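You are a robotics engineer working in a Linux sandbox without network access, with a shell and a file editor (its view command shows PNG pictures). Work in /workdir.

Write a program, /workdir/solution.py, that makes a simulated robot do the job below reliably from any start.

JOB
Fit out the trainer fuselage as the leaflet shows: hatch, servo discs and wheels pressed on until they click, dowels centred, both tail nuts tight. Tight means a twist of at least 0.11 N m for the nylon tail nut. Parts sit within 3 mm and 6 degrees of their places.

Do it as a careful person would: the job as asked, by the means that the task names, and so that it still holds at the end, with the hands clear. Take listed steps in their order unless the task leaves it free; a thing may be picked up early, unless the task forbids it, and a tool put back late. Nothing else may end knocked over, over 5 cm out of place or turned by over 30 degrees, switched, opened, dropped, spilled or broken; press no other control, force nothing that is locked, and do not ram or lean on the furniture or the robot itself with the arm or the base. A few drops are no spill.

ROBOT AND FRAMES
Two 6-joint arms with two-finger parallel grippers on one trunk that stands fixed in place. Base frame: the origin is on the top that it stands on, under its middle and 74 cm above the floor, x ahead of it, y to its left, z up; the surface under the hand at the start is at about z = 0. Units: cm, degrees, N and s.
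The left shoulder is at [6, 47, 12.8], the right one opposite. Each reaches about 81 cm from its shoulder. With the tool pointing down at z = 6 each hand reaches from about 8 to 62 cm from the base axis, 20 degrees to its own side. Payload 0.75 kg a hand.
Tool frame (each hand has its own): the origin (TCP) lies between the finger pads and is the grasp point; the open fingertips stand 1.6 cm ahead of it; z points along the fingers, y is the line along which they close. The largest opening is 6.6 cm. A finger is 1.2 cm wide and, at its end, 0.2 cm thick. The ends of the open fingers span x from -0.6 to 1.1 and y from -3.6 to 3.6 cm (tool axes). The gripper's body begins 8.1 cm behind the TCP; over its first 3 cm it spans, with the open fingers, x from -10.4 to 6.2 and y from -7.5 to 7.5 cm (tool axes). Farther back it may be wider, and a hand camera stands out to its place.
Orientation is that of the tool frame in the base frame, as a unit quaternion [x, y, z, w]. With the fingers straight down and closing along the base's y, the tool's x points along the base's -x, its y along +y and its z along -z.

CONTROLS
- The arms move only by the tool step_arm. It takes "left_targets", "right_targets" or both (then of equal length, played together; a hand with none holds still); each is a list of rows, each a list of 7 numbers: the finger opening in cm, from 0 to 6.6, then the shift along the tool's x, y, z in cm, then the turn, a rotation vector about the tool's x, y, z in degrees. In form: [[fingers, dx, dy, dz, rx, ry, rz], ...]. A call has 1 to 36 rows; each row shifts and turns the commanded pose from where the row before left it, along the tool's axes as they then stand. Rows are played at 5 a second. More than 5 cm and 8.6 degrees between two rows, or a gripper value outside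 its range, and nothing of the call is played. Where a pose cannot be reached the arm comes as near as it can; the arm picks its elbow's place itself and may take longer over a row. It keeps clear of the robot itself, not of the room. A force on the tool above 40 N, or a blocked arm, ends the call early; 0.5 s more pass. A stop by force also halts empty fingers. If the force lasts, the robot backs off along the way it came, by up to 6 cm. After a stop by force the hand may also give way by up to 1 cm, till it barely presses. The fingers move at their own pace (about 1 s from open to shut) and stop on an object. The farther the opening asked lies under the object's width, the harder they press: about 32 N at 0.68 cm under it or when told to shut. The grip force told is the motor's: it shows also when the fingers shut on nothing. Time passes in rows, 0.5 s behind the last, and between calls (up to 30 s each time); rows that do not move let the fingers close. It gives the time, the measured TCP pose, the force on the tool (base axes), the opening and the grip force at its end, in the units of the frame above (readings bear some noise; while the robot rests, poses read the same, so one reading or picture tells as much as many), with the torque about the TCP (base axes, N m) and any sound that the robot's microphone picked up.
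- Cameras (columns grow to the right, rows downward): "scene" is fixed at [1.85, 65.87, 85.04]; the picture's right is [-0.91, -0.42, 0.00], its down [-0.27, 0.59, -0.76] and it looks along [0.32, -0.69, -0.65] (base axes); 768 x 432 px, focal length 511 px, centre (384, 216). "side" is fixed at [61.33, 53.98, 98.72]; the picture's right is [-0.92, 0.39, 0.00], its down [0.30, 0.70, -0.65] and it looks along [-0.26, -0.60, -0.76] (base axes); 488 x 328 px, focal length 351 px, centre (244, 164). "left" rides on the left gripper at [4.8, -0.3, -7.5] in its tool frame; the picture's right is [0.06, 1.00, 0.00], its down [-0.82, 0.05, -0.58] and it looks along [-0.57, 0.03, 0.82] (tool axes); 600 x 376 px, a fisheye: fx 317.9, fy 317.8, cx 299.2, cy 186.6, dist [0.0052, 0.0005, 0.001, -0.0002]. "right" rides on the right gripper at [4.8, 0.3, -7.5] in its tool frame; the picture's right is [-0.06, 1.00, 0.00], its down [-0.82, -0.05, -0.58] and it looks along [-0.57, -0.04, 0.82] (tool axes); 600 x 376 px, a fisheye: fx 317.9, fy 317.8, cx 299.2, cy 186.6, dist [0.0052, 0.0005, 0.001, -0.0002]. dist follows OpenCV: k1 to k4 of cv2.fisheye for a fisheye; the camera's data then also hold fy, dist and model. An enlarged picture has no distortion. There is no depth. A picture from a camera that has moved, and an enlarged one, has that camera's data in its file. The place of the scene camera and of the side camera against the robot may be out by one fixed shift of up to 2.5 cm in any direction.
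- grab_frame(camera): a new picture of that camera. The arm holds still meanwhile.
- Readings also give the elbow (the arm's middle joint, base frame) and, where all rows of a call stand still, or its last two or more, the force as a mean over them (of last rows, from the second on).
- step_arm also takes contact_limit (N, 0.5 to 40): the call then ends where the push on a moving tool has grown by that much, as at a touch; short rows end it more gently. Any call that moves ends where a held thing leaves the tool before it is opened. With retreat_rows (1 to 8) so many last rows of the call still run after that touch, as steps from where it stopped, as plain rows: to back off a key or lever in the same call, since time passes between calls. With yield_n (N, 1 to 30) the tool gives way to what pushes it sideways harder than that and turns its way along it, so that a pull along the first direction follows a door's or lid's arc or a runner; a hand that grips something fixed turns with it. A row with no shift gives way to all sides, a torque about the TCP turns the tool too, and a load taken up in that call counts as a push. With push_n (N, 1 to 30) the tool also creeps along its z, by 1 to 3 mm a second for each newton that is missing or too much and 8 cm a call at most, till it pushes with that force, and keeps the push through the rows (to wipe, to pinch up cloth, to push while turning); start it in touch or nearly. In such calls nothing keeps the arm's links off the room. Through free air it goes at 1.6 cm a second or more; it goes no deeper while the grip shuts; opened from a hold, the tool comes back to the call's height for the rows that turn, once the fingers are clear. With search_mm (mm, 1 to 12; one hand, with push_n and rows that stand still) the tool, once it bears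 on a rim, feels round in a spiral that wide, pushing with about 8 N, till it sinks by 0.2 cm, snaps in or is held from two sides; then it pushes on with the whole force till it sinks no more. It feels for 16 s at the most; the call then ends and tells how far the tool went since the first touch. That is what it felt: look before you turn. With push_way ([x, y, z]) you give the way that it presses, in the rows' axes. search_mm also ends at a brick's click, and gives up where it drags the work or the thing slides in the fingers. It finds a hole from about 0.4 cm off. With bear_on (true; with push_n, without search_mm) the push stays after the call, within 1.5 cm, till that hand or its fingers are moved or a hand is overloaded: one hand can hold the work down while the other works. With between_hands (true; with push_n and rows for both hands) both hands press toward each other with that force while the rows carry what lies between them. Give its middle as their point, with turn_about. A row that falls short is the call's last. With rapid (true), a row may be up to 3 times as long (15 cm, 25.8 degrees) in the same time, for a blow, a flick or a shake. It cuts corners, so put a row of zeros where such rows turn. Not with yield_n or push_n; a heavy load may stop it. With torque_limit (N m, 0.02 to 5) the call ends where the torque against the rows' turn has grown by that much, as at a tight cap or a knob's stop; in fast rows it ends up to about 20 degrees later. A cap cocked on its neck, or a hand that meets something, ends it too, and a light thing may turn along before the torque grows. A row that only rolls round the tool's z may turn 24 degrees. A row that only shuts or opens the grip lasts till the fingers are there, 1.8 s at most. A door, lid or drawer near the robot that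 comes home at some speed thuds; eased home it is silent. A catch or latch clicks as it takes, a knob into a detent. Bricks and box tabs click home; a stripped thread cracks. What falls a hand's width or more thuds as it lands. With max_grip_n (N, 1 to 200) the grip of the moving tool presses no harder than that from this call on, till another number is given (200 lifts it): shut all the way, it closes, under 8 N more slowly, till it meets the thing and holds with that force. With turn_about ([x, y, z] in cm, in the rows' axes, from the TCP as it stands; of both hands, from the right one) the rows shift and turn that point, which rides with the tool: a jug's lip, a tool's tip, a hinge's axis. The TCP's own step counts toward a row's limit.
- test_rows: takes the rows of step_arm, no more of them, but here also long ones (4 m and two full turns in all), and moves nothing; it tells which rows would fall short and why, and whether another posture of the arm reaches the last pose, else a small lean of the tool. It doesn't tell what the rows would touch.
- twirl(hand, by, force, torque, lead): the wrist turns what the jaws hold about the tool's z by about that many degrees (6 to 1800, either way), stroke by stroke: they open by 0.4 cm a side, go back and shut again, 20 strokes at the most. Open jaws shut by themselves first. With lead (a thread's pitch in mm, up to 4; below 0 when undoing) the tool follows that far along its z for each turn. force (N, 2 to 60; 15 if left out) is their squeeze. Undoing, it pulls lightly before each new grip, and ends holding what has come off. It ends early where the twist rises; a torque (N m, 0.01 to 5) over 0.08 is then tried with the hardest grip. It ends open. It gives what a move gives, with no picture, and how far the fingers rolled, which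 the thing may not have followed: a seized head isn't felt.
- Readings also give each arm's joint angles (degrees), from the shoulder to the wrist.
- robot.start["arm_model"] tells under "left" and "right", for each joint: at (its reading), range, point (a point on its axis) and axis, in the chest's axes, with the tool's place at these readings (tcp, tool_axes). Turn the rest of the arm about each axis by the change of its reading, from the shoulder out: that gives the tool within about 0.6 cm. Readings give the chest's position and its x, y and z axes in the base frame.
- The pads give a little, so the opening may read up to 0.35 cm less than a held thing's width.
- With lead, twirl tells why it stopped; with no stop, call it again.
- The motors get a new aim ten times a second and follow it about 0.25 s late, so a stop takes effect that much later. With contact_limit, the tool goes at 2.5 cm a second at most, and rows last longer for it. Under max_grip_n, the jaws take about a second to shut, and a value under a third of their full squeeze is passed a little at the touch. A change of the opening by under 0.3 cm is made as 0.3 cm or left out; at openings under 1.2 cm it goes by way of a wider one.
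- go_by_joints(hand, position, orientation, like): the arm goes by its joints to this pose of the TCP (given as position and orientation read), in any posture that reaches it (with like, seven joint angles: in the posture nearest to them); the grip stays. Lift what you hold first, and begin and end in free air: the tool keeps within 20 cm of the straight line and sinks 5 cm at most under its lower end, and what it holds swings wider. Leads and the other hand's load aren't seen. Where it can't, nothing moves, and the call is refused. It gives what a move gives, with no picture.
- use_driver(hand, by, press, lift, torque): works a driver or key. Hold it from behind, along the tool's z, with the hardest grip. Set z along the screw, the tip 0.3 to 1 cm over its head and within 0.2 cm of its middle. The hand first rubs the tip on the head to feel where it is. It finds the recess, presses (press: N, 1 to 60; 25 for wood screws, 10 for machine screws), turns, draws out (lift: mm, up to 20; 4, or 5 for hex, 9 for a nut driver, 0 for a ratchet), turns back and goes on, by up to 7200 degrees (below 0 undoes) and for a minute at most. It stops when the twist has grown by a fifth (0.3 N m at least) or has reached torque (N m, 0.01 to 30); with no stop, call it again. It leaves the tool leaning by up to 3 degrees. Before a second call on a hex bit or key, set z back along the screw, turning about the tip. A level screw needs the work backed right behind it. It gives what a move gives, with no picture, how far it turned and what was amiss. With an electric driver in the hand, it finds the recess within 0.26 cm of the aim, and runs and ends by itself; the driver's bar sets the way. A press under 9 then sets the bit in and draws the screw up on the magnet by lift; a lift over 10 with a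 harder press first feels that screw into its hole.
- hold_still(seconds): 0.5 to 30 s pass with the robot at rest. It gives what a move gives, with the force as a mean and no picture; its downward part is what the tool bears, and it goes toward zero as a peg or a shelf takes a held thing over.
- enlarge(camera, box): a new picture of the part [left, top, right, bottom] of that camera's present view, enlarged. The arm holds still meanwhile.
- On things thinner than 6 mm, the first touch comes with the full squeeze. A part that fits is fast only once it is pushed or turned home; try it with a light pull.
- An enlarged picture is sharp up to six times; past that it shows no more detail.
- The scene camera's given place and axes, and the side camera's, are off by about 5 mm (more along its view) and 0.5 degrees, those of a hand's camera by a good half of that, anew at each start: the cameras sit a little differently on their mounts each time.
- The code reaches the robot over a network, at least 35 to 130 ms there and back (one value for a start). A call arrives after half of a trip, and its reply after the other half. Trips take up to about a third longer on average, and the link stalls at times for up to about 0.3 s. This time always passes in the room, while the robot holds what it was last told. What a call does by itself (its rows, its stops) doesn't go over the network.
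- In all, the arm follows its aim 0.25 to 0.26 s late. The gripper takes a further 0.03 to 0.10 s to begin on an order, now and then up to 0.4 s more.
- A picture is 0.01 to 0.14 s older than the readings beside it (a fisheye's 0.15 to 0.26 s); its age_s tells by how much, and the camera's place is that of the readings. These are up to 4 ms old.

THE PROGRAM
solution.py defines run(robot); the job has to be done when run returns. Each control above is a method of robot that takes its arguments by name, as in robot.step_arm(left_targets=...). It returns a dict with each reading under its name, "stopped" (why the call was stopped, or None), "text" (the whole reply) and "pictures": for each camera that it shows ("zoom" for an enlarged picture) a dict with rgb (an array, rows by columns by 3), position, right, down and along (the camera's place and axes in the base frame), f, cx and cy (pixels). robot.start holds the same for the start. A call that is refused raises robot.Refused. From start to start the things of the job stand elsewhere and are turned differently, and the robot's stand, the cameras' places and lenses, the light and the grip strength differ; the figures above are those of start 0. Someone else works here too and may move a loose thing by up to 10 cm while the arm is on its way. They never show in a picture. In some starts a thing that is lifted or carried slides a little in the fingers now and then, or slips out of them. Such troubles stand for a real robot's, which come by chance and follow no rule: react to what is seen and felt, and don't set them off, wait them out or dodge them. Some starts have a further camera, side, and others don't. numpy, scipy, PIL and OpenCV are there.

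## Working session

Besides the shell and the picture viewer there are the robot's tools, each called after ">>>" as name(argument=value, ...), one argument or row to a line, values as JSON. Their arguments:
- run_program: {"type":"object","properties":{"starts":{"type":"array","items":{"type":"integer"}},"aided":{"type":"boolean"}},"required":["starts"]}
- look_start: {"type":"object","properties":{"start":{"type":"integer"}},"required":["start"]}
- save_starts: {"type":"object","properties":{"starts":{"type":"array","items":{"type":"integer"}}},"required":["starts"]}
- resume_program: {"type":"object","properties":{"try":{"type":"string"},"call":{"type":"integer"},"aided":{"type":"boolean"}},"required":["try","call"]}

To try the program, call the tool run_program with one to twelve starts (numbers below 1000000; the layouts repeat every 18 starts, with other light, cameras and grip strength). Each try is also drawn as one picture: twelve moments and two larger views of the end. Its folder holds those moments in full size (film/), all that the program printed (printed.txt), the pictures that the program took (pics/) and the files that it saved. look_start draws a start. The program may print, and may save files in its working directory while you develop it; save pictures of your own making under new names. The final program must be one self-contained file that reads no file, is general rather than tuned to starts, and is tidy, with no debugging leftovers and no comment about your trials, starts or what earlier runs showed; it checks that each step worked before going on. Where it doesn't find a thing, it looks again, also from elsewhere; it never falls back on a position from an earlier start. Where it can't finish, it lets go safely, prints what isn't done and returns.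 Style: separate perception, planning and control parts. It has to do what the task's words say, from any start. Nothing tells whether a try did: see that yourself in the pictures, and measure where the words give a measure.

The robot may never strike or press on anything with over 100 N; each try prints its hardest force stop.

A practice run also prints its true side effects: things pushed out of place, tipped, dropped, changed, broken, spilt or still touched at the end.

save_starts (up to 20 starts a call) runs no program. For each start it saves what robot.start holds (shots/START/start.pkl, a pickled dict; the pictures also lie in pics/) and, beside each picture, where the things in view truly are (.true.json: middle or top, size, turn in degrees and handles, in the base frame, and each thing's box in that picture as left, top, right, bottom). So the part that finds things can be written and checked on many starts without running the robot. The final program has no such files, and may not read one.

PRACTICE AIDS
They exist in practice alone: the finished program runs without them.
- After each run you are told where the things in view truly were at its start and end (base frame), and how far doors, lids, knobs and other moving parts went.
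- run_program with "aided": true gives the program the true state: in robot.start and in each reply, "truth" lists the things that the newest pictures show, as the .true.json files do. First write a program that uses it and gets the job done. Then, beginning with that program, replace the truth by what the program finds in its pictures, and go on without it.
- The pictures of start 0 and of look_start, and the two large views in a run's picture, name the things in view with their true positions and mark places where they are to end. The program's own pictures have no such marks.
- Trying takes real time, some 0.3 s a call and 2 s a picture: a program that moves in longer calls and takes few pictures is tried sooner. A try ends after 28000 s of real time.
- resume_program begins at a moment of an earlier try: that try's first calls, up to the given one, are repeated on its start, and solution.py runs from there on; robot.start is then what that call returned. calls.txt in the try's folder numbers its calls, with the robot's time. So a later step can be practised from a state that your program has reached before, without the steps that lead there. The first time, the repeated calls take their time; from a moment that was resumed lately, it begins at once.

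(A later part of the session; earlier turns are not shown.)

```bash
cd /workdir && cat src/70_job.py
```

```text
# ======================================================================================================
# THE JOB
# ======================================================================================================
WIDE, CLOSE, AHEAD = [95, 0, 505, 10], [100, 0, 500, 200], [100, 90, 500, 290]
FUSELAGE_VIEWS = [("right", (-25, 2, 10)), ("right", (-50, 0, 10)), ("left", (-6, 2, 10))]
TABLE_VIEWS = [(14, -9), (15, 12), (14, 27), (-6, 22), (-26, 22), (-46, 21), (-65, 14), (-66, -2)]
APPROACH = ((1.5, 0), (0.8, 1), (0.2, 0.7))
NUT_TORQUE = 0.16


class Job:
    def __init__(self, robot):
        self.robot, self.calibration, self.scene = robot, Calibration(robot.start), Scene()
        self.planner = Planner(self.calibration, self.scene)
        self.hands = {side: Hand(robot, self.calibration, side) for side in SIDES}

    # ---- moving and looking
    def go(self, hand, joints, opening=None):
        hand.fingers = hand.fingers if opening is None else opening
        balls = hand.balls() if opening is None else np.vstack([hand.balls(), hand.balls(opening)])
        hand.travel(self.planner.route(hand.side, hand.joints, joints, balls, hand.load))

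    def park(self, hand):
        if np.abs(hand.joints - PARKED[hand.side]).max() > 5:
            self.go(hand, PARKED[hand.side])

    def move(self, hand, tool, opening=None):
        """Takes a tool to a pose, after sending the other arm home."""
        self.park(next(other for other in self.hands.values() if other is not hand))
        joints = self.calibration.joints(hand.side, tool)
        if np.isnan(joints).any():
            raise OutOfReach
        self.go(hand, joints, opening)

    def look(self, hand, box):
        return Sight(self.calibration, hand.side, hand.picture(box), hand.opening)

    def close_up(self, hand, kind):
        """A picture of a part in or just before the fingers; a dowel reaches far ahead of them."""
        return self.look(hand, AHEAD if kind is DOWEL else CLOSE)

    def look_at(self, point, sides=SIDES, distance=38):
        side, tool = self.planner.view(np.array(point, float), distance, sides)
        self.move(self.hands[side], tool, MAX_OPENING)
        return self.look(self.hands[side], WIDE)

    # ---- finding things
    def find_fuselage(self):
        """Roughly from the fixed camera, then closely from each hand, which also shows where the hands truly are."""
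        picture, known = Picture(self.robot.start["pictures"]["scene"]), False
        camera = inverse(self.calibration.fuselage) @ picture.camera
        self.calibration.move_fuselage(camera @ notice_fuselage(Colouring(picture, camera), (24, 15, 20)).pose)
        for side, point in FUSELAGE_VIEWS:
            for ahead, distance in ((0, 34), (5, 40), (-5, 40), (10, 36)):
                sight = self.look_at(np.add(point, (ahead, 0, 0)), [side], distance)
                sight.fix_on_fingers()
                if not known:
                    sight.seek_fuselage((9 + 2 * abs(ahead), 6 + abs(ahead), 4))
                known = sight.fix_on_fuselage()
                if known:
                    break
                self.calibration.loosen()
            else:
                raise Trouble("the fuselage was not found")

    def views(self, places, sides=lambda x: SIDES):
        """Pictures of those of these places on the table that a hand's camera can get over."""
        for x, y in places:
            with contextlib.suppress(Trouble):
                sight = self.look_at((x, y, 0), sides(x))
                sight.fix_on_fuselage(self.scene.solids())
                yield sight

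    def survey(self):
        self.find_fuselage()
        sights = list(self.views(TABLE_VIEWS, lambda x: ["left" if x > -15 else "right"]))
        self.scene.adopt([thing for sight in sights for thing in sight.candidates(KIT, as_laid_out=True)])

    def update_from(self, sight):
        """Forgets the loose things that a picture should show and doesn't, and takes in the missing ones that it shows."""
        for thing in list(self.scene.loose):
            if sight.shows(thing) and sight.measure(thing, thing.leeway(0.2, 2), self.scene.solids(thing)).quality < 0.5:
                self.scene.loose.remove(thing)
        self.scene.adopt(sight.candidates([kind for kind in KIT if self.scene.missing(kind)]))

    def search(self, kind, last):
        """Looks for a missing thing: first where it was last, then farther and farther from there."""
        for sight in self.views([last, *sorted(TABLE_VIEWS, key=lambda view: np.linalg.norm(view - last))]):
            self.update_from(sight)
            if not self.scene.missing(kind):
                return

    def locate(self, hand, thing, leeway=0.4):
        """Measures from close by where a thing lies."""
        seen = self.close_up(hand, thing.kind).pin_down(thing, thing.leeway(leeway, 4), self.scene.solids(thing))
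        if seen.quality < 0.52:
            raise Trouble("it is not where it was")
        thing.pose = seen.pose

    def examine(self, sight, plan):
        """Measures how a part sits in its seat."""
        thing, seat = plan.thing, plan.seat
        shown, leeway = thing, doubt(0.2, 2.5, pose(thing.centre))
        if seat in HOLES:
            thing.pose = seat.before(seat.shortfall(thing.pose)[0]) @ plan.seated
            shown, leeway = Thing(DOWEL_ENDS, thing.pose), doubt(0.03 + 0.35 * np.abs(seat.way), 0.4, pose(thing.centre))
        sight.fix_on_fuselage(self.scene.solids())
        seen = sight.pin_down(shown, leeway, self.scene.solids(thing))
        print(seat.name, "seen", seen.quality, "short, aside", *seat.shortfall(seen.pose), "angle", angle_between(seen.pose, plan.seated))  # DBG
        if seen.quality < 0.42:
            raise Trouble("it is not where it was put")
        thing.pose = seen.pose

    # ---- picking up
    def take(self, hand, plan):
        thing, grip = plan.thing, plan.grip
        back = approach_distance(thing.kind, grip)
        self.move(hand, plan.pick(back), grip.open)
        thing.pose = plan.lying
        if plan.seat.holds(plan.lying):
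            self.examine(self.close_up(hand, thing.kind), plan)
        else:
            self.locate(hand, thing)
        plan.lying = thing.pose
        way = plan.pick()[:3, 2]
        for before, trust in APPROACH:
            hand.creep(plan.pick(max(back - 2.2, 0.7)), way, before, trust)
        if back > 4:
            hand.stroke(plan.pick(back - 2), plan.pick(1.2), 0.7)
        hand.creep(plan.pick(0.6), way, 0.05, 0.6)
        hand.creep(plan.pick(), way, 0)
        hand.grasp(thing, grip)
        print(thing.kind.name, "grip miss", hand.miss(plan.pick(), (0.3, 0, 1.6)), "width", hand.opening - grip.width, "tilt", 180 - lean(hand.tool), hand.side, hand.reply[hand.side + "_finger_force"])  # DBG

    def check_hold(self, hand, measure=True):
        """Takes a picture and measures in it how the load sits in the fingers."""
        sight = self.close_up(hand, hand.load.kind)
        if measure:
            held = sight.find_held(hand.load.kind, hand.hold, self.scene.solids(hand.load))
            print("held", held.quality, np.r_[(d := pose_twist(inverse(PADS) @ held.pose @ inverse(hand.hold) @ PADS))[:3], np.degrees(d[3:])])  # DBG
            hand.hold = held.pose if held.quality > 0.45 else hand.hold
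            hand.unseen = hand.unseen + 1 if held.quality < 0.33 else 0
        sight.carried = placed(hand.load.kind.solids, hand.hold)
        return sight

    def make_room(self, thing, seat):
        """Swings the tailplane a step round on its stand, towards where the hand has room to grip it."""
        hand = self.hands["right"]
        self.move(hand, shift(z=3) @ self.planner.nudge(thing, seat)[0], 3)
        self.locate(hand, thing)
        start, goal, due = self.planner.nudge(thing, seat)
        self.move(hand, shift(z=3) @ start, 0)
        for before, trust in (*APPROACH, (0, 0.5)):
            hand.creep(start, -UP, before, trust)
        print("nudging", thing.pose[:3, 3], heading(thing.pose), start[:3, 3], start[:3, 2], hand.miss(start, (0.3, 0, 1.6)))  # DBG
        hand.stroke(start, goal, 0.3)
        hand.stroke(goal, blend(goal, start, 0.3))
        thing.pose = due
        hand.trace([shift(z=4) @ hand.tool], 1)
        hand.set_fingers(3)
        self.locate(hand, thing, 0.7)
        print("dragged to", thing.pose[:3, 3], heading(thing.pose), "due", due[:3, 3], heading(due))  # DBG

    # ---- putting in
    def insertion(self, hand, plan):
        return (Mounting if plan.seat in AXLES else Threading if plan.seat in HOLES else Insertion)(self, hand, plan)

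    def back_off(self, hand, distance):
        hand.trace(self.planner.withdrawal(hand.side, hand.tool, hand.balls(), distance), 1)

    def let_go(self, hand):
        """Opens fingers that are shut or hold something, and draws them back."""
        if hand.load:
            hand.release()
        if hand.fingers == 0:
            with contextlib.suppress(Trouble):
                hand.set_fingers(hand.opening + 1.3)
                self.back_off(hand, 4)

    def inspect(self, hand, plan):
        """Whether the part that was just let go is seen to sit in its place, from where the hand is or else from above.
        A dowel is judged from above, where both its ends show."""
        seat, verdicts = plan.seat, []
        for distance in (22, 30) if seat in HOLES else (0, 22, 30):
            with contextlib.suppress(Trouble):
                sight = self.look_at(plan.thing.centre, SIDES, distance) if distance else self.look(hand, CLOSE)
                self.examine(sight, plan)
                if seat in HOLES:
                    return seat.is_filled_by(plan.thing.pose) and not sight.lies_on_rim(plan.thing.pose)
                if seat.clicks and not hand.clicked():
                    return False
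                verdicts.append(seat.is_filled_by(plan.thing.pose))
                if verdicts[-1]:
                    break
        if not verdicts:
            raise Trouble("it is not where it was put")
        return verdicts[-1]

    def put_back(self, hand, plan):
        """Draws the load out of its seat and lays it where it came from."""
        short, aside = plan.seat.shortfall(hand.tool @ hand.hold)
        if -1 < short < plan.seat.clear + 0.3 and aside < 1.5:
            with contextlib.suppress(Trouble):
                self.insertion(hand, plan).draw_out()
        spot = Seat.spot(plan.thing.kind, plan.lying)
        for _ in range(2):
            with contextlib.suppress(Trouble):
                if hand.load:
                    Insertion(self, hand, Plan(0, plan.side, plan.grip, plan.thing, plan.lying, spot, spot.pose)).carry_out()

    # ---- tightening
    def wind(self, hand, tools, entry):
        """Turns a nut stroke by stroke through these tool poses; tells whether it stopped the hand three times running."""
        self.move(hand, tools[entry] @ shift(z=-2.5), NUT_OPENING)
        self.look(hand, CLOSE).fix_on_fuselage(self.scene.solids())
        for before, trust in (*APPROACH, (0, 0.5)):
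            hand.creep(tools[entry], tools[entry][:3, 2], before, trust)
        marks, stops = np.linspace(0, len(tools) - 1, int(len(tools) / 1.5) + 2), 0
        path = np.array([np.interp(marks, np.arange(len(tools)), joint) for joint in self.calibration.joints(hand.side, tools).T]).T
        reached = lambda: np.linalg.norm(path - hand.joints, axis=1).argmin()
        print("swing", len(tools), entry, tools[0][:3, 2], tools[-1][:3, 2])  # DBG
        for stroke in range(800 // (len(tools) - 3)):
            hand.follow(path[max(reached(), 1)::-1], NUT_OPENING)
            if stroke and not stops:
                hand.bias = np.clip(hand.bias + 0.5 * (hand.joints - path[0]), -1.5, 1.5)
            miss = hand.miss(tools[0], (0.3, 0, 1.2)) @ tools[0][:3, :3]  # DBG
            try:
                hand.follow(path, 0, torque_limit=NUT_TORQUE)
                stops = 0
            except Stopped:
                stops += 1
            print("stroke", stroke, miss, reached(), "of", len(path), hand.opening, -hand.reply[hand.side + "_moment"][2], (hand.reply["stopped"] or "")[:60], hand.sounds)  # DBG
            if hand.opening < 1:
                raise Trouble("the fingers missed it")
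            if stops > 2:
                return True
        return False

    def is_down(self, hand, nut, seat):
        sight = self.look(hand, CLOSE)
        sight.fix_on_fuselage(self.scene.solids())
        seen = sight.measure(nut, doubt([0.02, 0.02, 0.3], 0.3, pose(nut.centre)), self.scene.solids(nut))
        print(seat.name, "strokes done, seen", seen.quality, seen.pose[:3, 3] - seat.pose[:3, 3])  # DBG
        return seen.quality > 0.4 and seat.shortfall(seen.pose)[0] < 0.4

    def tighten(self, nut, seat):
        """Winds a nut on till it is tight and seen to be down, with another stroke after each that fails."""
        for side, tools, entry in itertools.islice(self.planner.swings(nut, seat), 4):
            hand = self.hands[side]
            try:
                tight = self.wind(hand, tools, entry)
                hand.set_fingers(NUT_OPENING)
                self.back_off(hand, 3)
                if tight and self.is_down(hand, nut, seat):
                    return
            except Trouble as trouble:
                print(seat.name, "TROUBLE", trouble)  # DBG
                self.let_go(hand)
        raise Trouble("it did not come tight")

    # ---- the steps
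    def next_plan(self, seat):
        """The next move that brings a part nearer to this seat."""
        if self.scene.missing(seat.kind):
            self.search(seat.kind, seat.pose[:2, 3] + (0, 15))
        things = [thing for thing in self.scene.loose if thing.kind is seat.kind]
        if not things:
            raise Trouble("it was not found")
        covered = [thing for thing in self.planner.covered(seat) if thing.kind is NUT] if seat.kind is TAILPLANE else []
        plan = covered and self.planner.relay(covered[0], SEATS[15])
        return plan or self.planner.choose([thing for thing in things if seat.holds(thing.pose)] or things, seat)

    def carry_out(self, plan):
        hand = self.hands[plan.side]
        hand.sounds = ""
        self.take(hand, plan)
        if not plan.seat.holds(plan.lying):
            self.scene.traces.append(Thing(plan.thing.kind, plan.lying))
            hand.trace(self.planner.lift(hand.side, hand.tool, hand.balls(), plan.thing), 0.9)
            self.check_hold(hand)
        self.insertion(hand, plan).carry_out()
        return self.inspect(hand, plan)

    def find_again(self, thing):
        if thing in self.scene.loose:
            self.scene.loose.remove(thing)
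        self.search(thing.kind, thing.centre[:2])

    def recover(self, plan):
        """Frees the hand after a trouble, and finds the part again; tells whether it is in its place after all."""
        hand, thing = self.hands[plan.side], plan.thing
        self.planner.setbacks.append((plan.side, plan.put() if hand.load else plan.pick()))
        if hand.load and not plan.seat.holds(plan.lying) and not hand.clicked():
            self.put_back(hand, plan)
        self.let_go(hand)
        if plan.seat.holds(thing.pose):
            with contextlib.suppress(Trouble):
                return self.inspect(hand, plan)
        self.find_again(thing)
        return False

    def free_tailplane(self, seat):
        thing = next(thing for thing in self.scene.loose if thing.kind is TAILPLANE)
        try:
            self.make_room(thing, seat)
        except Trouble as trouble:
            print(seat.name, "TROUBLE", trouble)  # DBG
            self.let_go(self.hands["right"])
            self.find_again(thing)

    def fit_part(self, seat):
        """Fits a part in its seat, in a limited number of moves."""
        for _ in range(12):
            plan = self.next_plan(seat)
            if plan is None and seat.kind is TAILPLANE:
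                self.free_tailplane(seat)
                continue
            if plan is None:
                raise Trouble("no grip reaches both the part and its place")
            try:
                placed_well = self.carry_out(plan)
            except Trouble as trouble:
                print(seat.name, "TROUBLE", trouble, "at", plan.thing.centre, "from", apply(plan.lying, plan.thing.kind.centre))  # DBG
                placed_well = self.recover(plan)
            if placed_well and plan.seat is seat:
                plan.thing.pose = plan.seated
                self.scene.loose.remove(plan.thing)
                self.scene.fitted.append(plan.thing)
                return plan.thing
            if plan.seat is seat:  # DBG
                print(seat.name, "NOT SEATED")  # DBG
        raise Trouble("it would not go into its place")

    def do_step(self, seat):
        thing = self.fit_part(seat)
        if seat.kind is NUT:
            self.tighten(thing, seat)

    def clear_hands(self):
        for hand in self.hands.values():
            self.let_go(hand)
            with contextlib.suppress(Trouble):
                self.park(hand)


def run(robot):
    job, left_to_do = Job(robot), list(SEATS)
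    try:
        job.survey()
        for seat in SEATS:
            job.do_step(seat)
            left_to_do.remove(seat)
        print("Done: all parts are fitted and both tail nuts are tight.")
    except Trouble as trouble:
        print(f"Stopped at the {left_to_do[0].name}: {trouble}. Not done: {', '.join(seat.name for seat in left_to_do)}.")
    job.clear_hands()
```

```bash
cd /workdir && cat src/60_hand.py src/52_grips.py
```

```text
# ======================================================================================================
# CONTROL: one arm. Its soft joints sag, and trail their aims by an amount that depends on the way they last went.
# ======================================================================================================
def signs(values):
    return np.where(values > 0, 1, -1)


class Hand:
    SOFTNESS = np.array([0.68, 0.26, 0.24, 1.1, 0.45, 2.8])  # degrees for a newton metre

    def __init__(self, robot, calibration, side):
        self.robot, self.calibration, self.side, self.arm = robot, calibration, side, calibration.arms[side]
        self.ways, self.bias, self.fingers = np.zeros(6), np.zeros(6), MAX_OPENING
        self.load, self.hold, self.span, self.unseen = None, None, 0.0, 0
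        self.sounds, self.command, self.aim = "", None, None
        self.read(robot.start)

    def read(self, reply):
        self.reply, self.joints = reply, self.arm.solve(read_pose(reply, self.side))
        self.opening = reply[self.side + "_gripper_width"]
        self.sounds += str(reply.get("heard") or "")
        if self.load and self.opening < self.span - min(0.8, 0.6 * self.span):
            self.release()
            raise Trouble("it slipped out of the fingers")
        if reply.get("stopped"):
            raise Stopped(reply["stopped"])

    def grasp(self, thing, grip):
        self.set_fingers(0)
        if abs(self.opening - grip.width + 0.15) > 0.4 or self.opening < 0.15:
            raise Trouble("the fingers missed it")
        self.load, self.hold, self.span, self.unseen = thing, grip.squared(inverse(self.tool) @ thing.pose), self.opening, 0

    def release(self):
        self.load.pose, self.load = self.tool @ self.hold, None

    @property
    def tool(self):
        return self.calibration.tool(self.side, self.joints)

    def balls(self, opening=None):
        fingers = hand_balls(self.opening if opening is None else opening)
        return np.vstack([fingers, moved_balls(self.hold, SKINS[self.load.kind])]) if self.load else fingers

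    def lag(self, joints, ways):
        upper, fore, hand = np.sin(np.radians([joints[1] + self.arm.bend, joints[1] + joints[2], joints[1] + joints[2] + joints[4]]))
        sag = np.array([0, 0.8 * upper + 0.65 * fore + 0.15 * hand, 0.52 * fore + 0.35 * hand, 0, 0.2 * hand, 0])
        return sag + self.bias - ways * np.array([0.34, 0.17 + 0.47 * abs(sag[1]), 0.45, 0.15, 0.15, 0.2])

    def order(self, control, command, **arguments):
        """Makes a call that leaves the robot with this commanded pose, unless it ends early."""
        try:
            reply = control(**arguments)
        except self.robot.Refused:
            raise OutOfReach
        short = "out of reach" in reply["text"]
        self.command = None if short or reply.get("stopped") else command
        self.read(reply)
        if short:
            raise OutOfReach

    def commanded(self):
        """The pose last commanded; after a move that ended early, the arm is told afresh to stay where it is."""
        if self.command is None:
            with contextlib.suppress(Stopped, OutOfReach):
                self.send(self.joints)
        return read_pose(self.reply, self.side) if self.command is None else self.command

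    def send(self, joints):
        """Has the joints go straight to these readings, which is the most exact way to make a short move."""
        self.aim, goal = joints, self.arm.tool(joints - self.lag(joints, self.ways))
        self.order(self.robot.go_by_joints, goal, hand=self.side, position=goal[:3, 3].tolist(),
                   orientation=Rotation.from_matrix(goal[:3, :3]).as_quat().tolist(), like=self.reply[self.side + "_joint angles"])

    def play(self, poses, **options):
        """Sends poses (as the robot reads them) in rows."""
        stops = [self.commanded()]
        for start, goal in zip(stops + poses, poses):
            count = int(max(np.linalg.norm(goal[:3, 3] - start[:3, 3]) / 4.8, angle_between(start, goal) / 8.3)) + 1
            stops += [blend(start, goal, n / count) for n in range(1, count + 1)]
        for first in range(0, len(stops) - 1, 36):
            some = stops[first:first + 37]
            steps = [inverse(start) @ goal for start, goal in zip(some, some[1:])]
            rows = [[float(v) for v in (self.fingers, *step[:3, 3], *np.degrees(turn_vector(step)))] for step in steps]
            self.order(self.robot.step_arm, some[-1], **{self.side + "_targets": rows}, **options)

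    def turn_to(self, before, after):
        self.ways = np.where(np.abs(after - before) > 0.02, signs(after - before), self.ways)

    def follow(self, path, opening=None, **options):
        """Has the joints themselves follow a path of readings and come to rest; the fingers may be set first."""
        here = self.commanded()
        poses, self.fingers = ([], self.fingers) if opening is None else ([here], opening)
        for before, after in zip(path, path[1:]):
            self.turn_to(before, after)
            poses.append(self.arm.tool(after - self.lag(after, self.ways)))
        self.aim = path[-1]
        self.play(poses + poses[-1:], **options)

    def travel(self, corners):
        """Goes by way of corners in joint space, slowly near both ends."""
        marks = np.r_[0, np.cumsum([self.arm.sweep(*pair) for pair in zip(corners, corners[1:])])]
        stops = [0.0]
        while stops[-1] < marks[-1]:
            stops.append(stops[-1] + min(3.6, 1.2 + 0.5 * stops[-1], 0.7 + 0.35 * (marks[-1] - stops[-1])))
        stops = np.array(stops) * marks[-1] / max(stops[-1], 1e-9)
        self.follow(np.array([np.interp(stops, marks, joint) for joint in np.transpose(corners)]).T)

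    def line(self, start, goal, step):
        count = int(max(np.linalg.norm(goal[:3, 3] - start[:3, 3]), angle_between(start, goal) / 4) / step) + 1
        path = self.calibration.joints(self.side, np.array([blend(start, goal, n / count) for n in range(count + 1)]))
        if np.isnan(path).any():
            raise OutOfReach
        return path

    def trace(self, poses, step=0.6):
        """Moves the tool through free air, in straight lines from pose to pose."""
        self.follow(np.vstack([self.line(start, goal, step)[bool(n):] for n, (start, goal) in enumerate(zip([self.tool, *poses], poses))]))

    def stroke(self, start, goal, step=0.4, **options):
        """Goes on from where the tool has homed in, perhaps into touch."""
        self.follow(self.line(start, goal, step), **options)

    def step(self, goal):
        """Goes on to a pose close to the one last aimed at."""
        joints = self.calibration.joints(self.side, goal)
        if np.isnan(joints).any():
            raise OutOfReach
        self.turn_to(self.aim, joints)
        self.send(joints)

    def miss(self, goal, point):
        return apply(self.tool, point) - apply(goal, point)

    def creep(self, goal, way, before, trust=0.5):
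        self.creep_along(lambda back: pose(-back * way) @ goal, before, trust)

    def creep_along(self, course, before, trust=0.5, run_up=1.6):
        """One step of an approach on which each joint keeps turning one way; `course` gives the poses by their distance
        from the goal. `trust` is how much of the step's error is put down to the joints' lag; with none, the joints
        take up their places for the approach."""
        back = min(before, 0.25 + (before - 0.25) * (run_up - 0.25) / 1.35) if before > 0.25 else before
        onward, end, *backs = self.calibration.joints(self.side, np.array([course(d) for d in (-0.2, 0, back, back / 2)]))
        near = next((joints for joints in backs if self.arm.slack(joints) > -4), end)
        ways, start = signs(onward - end), self.joints
        aim = near if before < 0.3 else end - ways * np.maximum(ways * (end - near), 0.4 * back)
        if np.isnan(aim + onward).any():
            raise OutOfReach
        self.ways = ways if trust or before < 0.3 else signs(aim - start)
        self.send(aim)
        if before > 0:
            told = (self.ways * (self.joints - start) > 0.08) | (self.ways * (aim - self.joints) > 0)
            self.bias = np.clip(self.bias + (trust or 0.7) * told * (self.joints - aim), -1.5, 1.5)

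    def push(self, goals, point, forces):
        """Aims so far beyond poses that the tool, held there at one of its points, pushes with these forces in turn."""
        path, poses = self.calibration.joints(self.side, np.broadcast_to(goals, (len(forces), 4, 4))), []
        if np.isnan(path).any():
            raise OutOfReach
        for before, joints, force in zip([path[0], *path], path, forces @ self.calibration.fuselage[:3, :3].T):
            self.turn_to(before, joints)
            torque = np.r_[force, np.cross(apply(self.arm.tool(joints), point), force)] @ np.degrees(self.arm.twists(joints)) / 100
            poses.append(self.arm.tool(joints - self.lag(joints, self.ways) + self.SOFTNESS * torque))
        self.play(poses)

    def wiggle(self, goal, point, way, force, nudge):
        """Pushes along `way` while nudging the tool round and round, so that friction does not keep it from giving way."""
        nudges = circling(way, nudge * np.array([0, 0.5, 1, 1, 1, 1, 1, 0.75, 0.4, 0, 0]), 72)
        here, onward = self.calibration.joints(self.side, np.array([goal, pose(0.2 * way) @ goal]))
        self.ways = np.nan_to_num(np.tanh((onward - here) / 0.1))
        self.push(goal, point, np.outer(np.minimum(1, 0.4 + 0.2 * np.arange(11)), force * way) + nudges)

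    def rub(self, goal, point, way, force, reach):
        """Slides the tool round in a widening spiral, and back to its middle, while it pushes along `way`."""
        moves = circling(way, reach * np.r_[0, np.linspace(0.25, 1, 31), 0.6, 0.3, 0, 0], 30)
        self.push(np.array([pose(move) @ goal for move in moves]), point, np.outer(np.ones(len(moves)), force * way))

    def set_fingers(self, opening, **options):
        self.fingers = float(np.clip(opening, 0, MAX_OPENING))
        self.play([self.commanded()], **options)

    def picture(self, box):
        reply = self.robot.enlarge(camera=self.side, box=box)
        self.sounds += str(reply.get("heard") or "")
        return reply["pictures"]["zoom"]

    def clicked(self):
        return "snap" in self.sounds or "click" in self.sounds


# ======================================================================================================
# PLANNING: how parts are held and where they go
# ======================================================================================================
MAX_OPENING, NUT_OPENING = 6.6, 2.7


class Grip:
    """A pose of the tool in a part's frame. The fingertips go `depth` past the point; they close along the part's y
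    turned by `yaw`, and the tool is tilted about that line. `cost` tells how much less sure the hold is.
    With a `skew` the open fingers come at the part that many degrees off, and swing it round as they shut.
    The hand needs room for its fingertips to stop `headroom` clear of the part."""

    def __init__(self, point, yaw, tilt, width, depth=0.0, cost=0.0, skew=0, headroom=2.5):
        self.tool, self.onset = (pose(point) @ spin("z", yaw + turn) @ spin("y", 180 - tilt) @ shift(-0.3, 0, depth - 1.6)
                                 for turn in (0, skew))
        self.width, self.headroom, self.cost = width, headroom, cost + (tilt / 45) ** 2 + (skew / 20) ** 2 + 3 * (2.5 - headroom)
        self.open, self.loose = min(MAX_OPENING, width + 1.6 + abs(skew) / 9), min(MAX_OPENING, max(width + 0.7, 1.3))

    def squared(self, hold):
        """The pads square a part up as they shut: it stays off its due pose only along them and about the line between them."""
        twist = pose_twist(inverse(PADS) @ hold @ self.onset @ PADS) * [1, 0, 1, 0, 1, 0]
        return PADS @ twist_pose(twist) @ inverse(PADS) @ inverse(self.tool)


def upright_grips(point, yaw, width, steepest=45, cost=0.0, skew=0):
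    """Grips from above, either way round, with the lowest corner of the fingertips at the point's height."""
    return [Grip(point + 0.5 * abs(np.sin(np.radians(tilt))) * UP, yaw + turn, tilt, width, 0, cost, skew)
            for turn in (0, 180) for tilt in np.arange(-steepest, steepest + 1, 7.5)]


def tailplane_grips():
    """Across the chord, near either tip."""
    return [Grip((x, side * y, 0.3), yaw, tilt, width, depth, cost + 0.75 - depth)
            for x, y, width, cost in ((-0.62, 9.5, 5.95, 0), (-0.75, 11, 5.7, 0.5)) for side in (1, -1) for yaw in (90, 270)
            for tilt in (-30, -15, 0, 15, 30) for depth in (0.75, 0.15)]


def fin_grips():
    """By its faces, at one of three heights; or, with less of a hold, by an end of its foot."""
    faces = [(-0.5, 4, 0, 0), (-1.8, 7.5, 0.5, 0), *((-2, 9.3, 1, skew) for skew in (0, -22, 22, -40, 40))]
    return ([grip for x, z, cost, skew in faces for grip in upright_grips((x, 0, z), 0, FIN_THICKNESS, 60, cost, skew)]
            + [Grip((0, side * 3.3, 0.3), 90 + turn, side * way * tilt, 4.0, 0, 4)
               for side in (1, -1) for turn, way in ((0, -1), (180, 1)) for tilt in (22.5, 30, 37.5, 45, 52.5)])


def nut_grip(tilt, headroom=2.5):
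    """The lowest corner of the fingertips stays just above the nut's foot, and passes it the more the tool leans."""
    sine, cosine = np.sin(np.radians(tilt)), np.cos(np.radians(tilt))
    return Grip((0.5 * sine * abs(sine), 0, 0.75), 0, tilt, 1.8, (0.52 - 0.5 * abs(sine)) / cosine, headroom=headroom)


GRIPS = {
    TANK: upright_grips((0, 0, 2.4), 0, 4.0),
    HATCH: upright_grips((0, 0, 1.15), 0, 1.6) + upright_grips((0, 0, 1.15), 90, 3.4, 37.5, 0.3),
    PACK: upright_grips((0, 0, 1.9), 90, 3.0),
    RECEIVER: upright_grips((0, 0, 1.0), 90, 2.8),
    SERVO: upright_grips((0, 0, 2.75), 90, 2.0),
    DISC: upright_grips((0, 0, 0.15), 0, 2.4, 30),
    DOWEL: [Grip((0, 5.2, 0), 270, tilt, 0.6, 0.5) for tilt in range(0, 61, 10)],
    TAILPLANE: tailplane_grips(),
    FIN: fin_grips(),
    NUT: [nut_grip(tilt, headroom) for headroom in (2.5, 1.1) for tilt in range(-60, 61, 5)],
    WHEEL: [Grip((0, 0, 0), 90, tilt, 2 * WHEEL_RADIUS, 0.2) for tilt in (-16, -8, *range(0, 13, 2), 16)]
    + [Grip((0, 0, 0), 0, 0, 2 * WHEEL_HALF_WIDTH, -0.5)],
}
GRIPS = {kind: [grip for grip in grips if Room(kind.solids).gap(moved_balls(grip.tool, BODY_BALLS), 1) > 0.4]
         for kind, grips in GRIPS.items()}
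POKES = [grip for yaw in range(0, 180, 15) for z, cost in ((-0.25, 0), (0.15, 1)) for grip in upright_grips((0, 0, z), yaw, 0, 45, cost)]


def likenesses(kind):
    """The turns of a round part after which it is as it was."""
    if kind in (DOWEL, WHEEL):
        return np.array([spin("z", flip) @ spin("y", roll) for flip in (0, 180) for roll in range(-72, 73, 3 if kind is WHEEL else 72)])
    return np.array([spin("z", turn) for turn in range(0, 360, 360 if kind.period else 15)])


class Gate:
    """A narrow place that a part enters when it is `before` short of its seat. It finds its way in if its `points`
    come within `capture` of their places."""

    def __init__(self, before, capture, points=((0, 0, 0),)):
        self.before, self.capture, self.points = before, capture, np.array(points, float)


class Seat:
    """A part's place. It is in the open from `clear` before it, goes in along `way` through a gate, and may have to be
    pressed, with up to `clicks` newtons, till it clicks. It is let go `short` of its place, give or take `play`."""

    def __init__(self, name, kind, position, gate, clear, way=-UP, clicks=0, short=0.0, play=0.3):
        self.name, self.kind, self.pose, self.way = name, kind, pose(position), np.array(way, float)
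        self.gate, self.depth, self.clear, self.clicks = gate, gate.before, clear, clicks
        self.short, self.play = short, 0.5 if clicks else play

    @classmethod
    def spot(cls, kind, where):
        """A place to put a part down for a while."""
        seat = cls("spot", kind, (0, 0, 0), Gate(0, 0.4), 2.5)
        seat.pose = where
        return seat

    def before(self, distance):
        return pose(-distance * self.way)

    def shortfall(self, where):
        """How far a part at this pose has yet to go along the way, and how far it is off to the side."""
        apart = apply(self.pose, self.kind.centre) - apply(where, self.kind.centre)
        return apart @ self.way, np.linalg.norm(np.cross(apart, self.way))

    def holds(self, where):
        """Whether a part at this pose is at least partly in."""
        short, aside = self.shortfall(where)
        return -1 - self.depth < short < self.depth - 0.2 and aside < 0.35

    def is_filled_by(self, where):
        """Whether a part that is seen at this pose is where it is to be let go. Only a dowel has no stop to keep it from going too far."""
        short, aside = self.shortfall(where)
        return aside < max(self.play, 0.3) and -(self.play if self.kind is DOWEL else 0.6) < short - self.short < self.play


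def ends(x, y):
    return (x, y, 0), (-x, -y, 0)


SERVO_SEAT = TRAY - FLANGE
SEATS = [
    Seat("tank", TANK, (-6.85, 0, BAY_FLOOR), Gate(0.7, 0.3, ends(4, 0)), 5.8),
    Seat("hatch", HATCH, (-6.25, 0, RIM - 0.48), Gate(0.48, 0.15, ends(5, 0)), 2.5, clicks=32),
    Seat("battery pack", PACK, (POCKETS[0][0], 0, 9.6), Gate(1.8, 0.2, ends(0, 2.5)), 4.3),
    Seat("receiver", RECEIVER, (POCKETS[1][0], 0, 10.6), Gate(0.8, 0.13, ends(0, 2)), 3.3),
    *[Seat(f"servo {n}", SERVO, (POCKETS[n + 1][0], 0, SERVO_SEAT), Gate(FLANGE, 0.13, ends(0, 2)), 5.0) for n in (1, 2, 3)],
    *[Seat(f"servo disc {n}", DISC, (POCKETS[n + 1][0], SHAFT_Y, SERVO_SEAT + 3.8), Gate(0.4, 0.1), 2.0, clicks=29)
      for n in (1, 2, 3)],
    *[Seat(f"{name} dowel", DOWEL, (x, 0, DOWEL_HEIGHT), Gate(DOWEL_HALF_LENGTH + 4, 0.11, [DOWEL_TIP]), 11.5, (0, -1, 0), play=0.19)
      for name, x in zip(("front", "rear"), DOWEL_HOLES)],
    Seat("tailplane", TAILPLANE, (STUD_X, 0, TAIL_SEAT), Gate(STUD_TOP - TAIL_SEAT, 0.13, ends(0, STUD_Y)), 3.8, play=0.4),
    Seat("fin", FIN, (STUD_X, 0, TAIL_SEAT + 0.6), Gate(STUD_TOP - TAIL_SEAT - 0.6, 0.13, ends(0, STUD_Y)), 3.2, play=0.5),
    *[Seat(f"{name} tail nut", NUT, (STUD_X, side * STUD_Y, TAIL_SEAT + 1), Gate(STUD_TOP - TAIL_SEAT - 1, 0.11), 2.8, short=0.35)
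      for name, side in zip(SIDES, (1, -1))],
    *[Seat(f"{name} wheel", WHEEL, (AXLE_X, side * (COLLAR_Y + WHEEL_HALF_WIDTH), AXLE_Z),
           Gate(AXLE_END - COLLAR_Y, 0.13, [(0, -side * WHEEL_HALF_WIDTH, 0)]), 2.5, (0, -side, 0), clicks=32)
      for name, side in (("right", -1), ("left", 1))],
]
HOLES, AXLES = ([seat for seat in SEATS if seat.kind is kind] for kind in (DOWEL, WHEEL))


class Aims:
    """Small offsets at which a gate may truly lie; each try that fails makes those near it less likely."""

    def __init__(self, seat, count=300):
        self.way, self.gate = seat.way, seat.gate
        self.points = apply(seat.before(seat.depth) @ seat.pose, seat.gate.points)
        centre, spread = self.points.mean(0), np.r_[0.11 * (1 - np.abs(seat.way)), np.radians(0.9) * seat.way * (len(self.points) > 1)]
        twists = np.vstack([np.zeros(6), RANDOM.normal(size=(count, 6)) * spread])
        self.offsets = [pose(centre) @ twist_pose(twist) @ pose(-centre) for twist in twists]
        self.places, self.chances = np.array([apply(offset, self.points) for offset in self.offsets]), np.ones(count + 1)

    def reach(self, places):
        apart = np.linalg.norm(np.cross(self.places - places[..., None, :, :], self.way), axis=-1).max(-1)
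        return 1 / (1 + (apart / self.gate.capture) ** 4)

    def best(self):
        return self.offsets[np.argmax(self.reach(self.places) @ self.chances) if self.chances.min() < 1 else 0]

    def rule_out(self, offset):
        self.chances *= 1 - 0.85 * self.reach(apply(offset, self.points))
```

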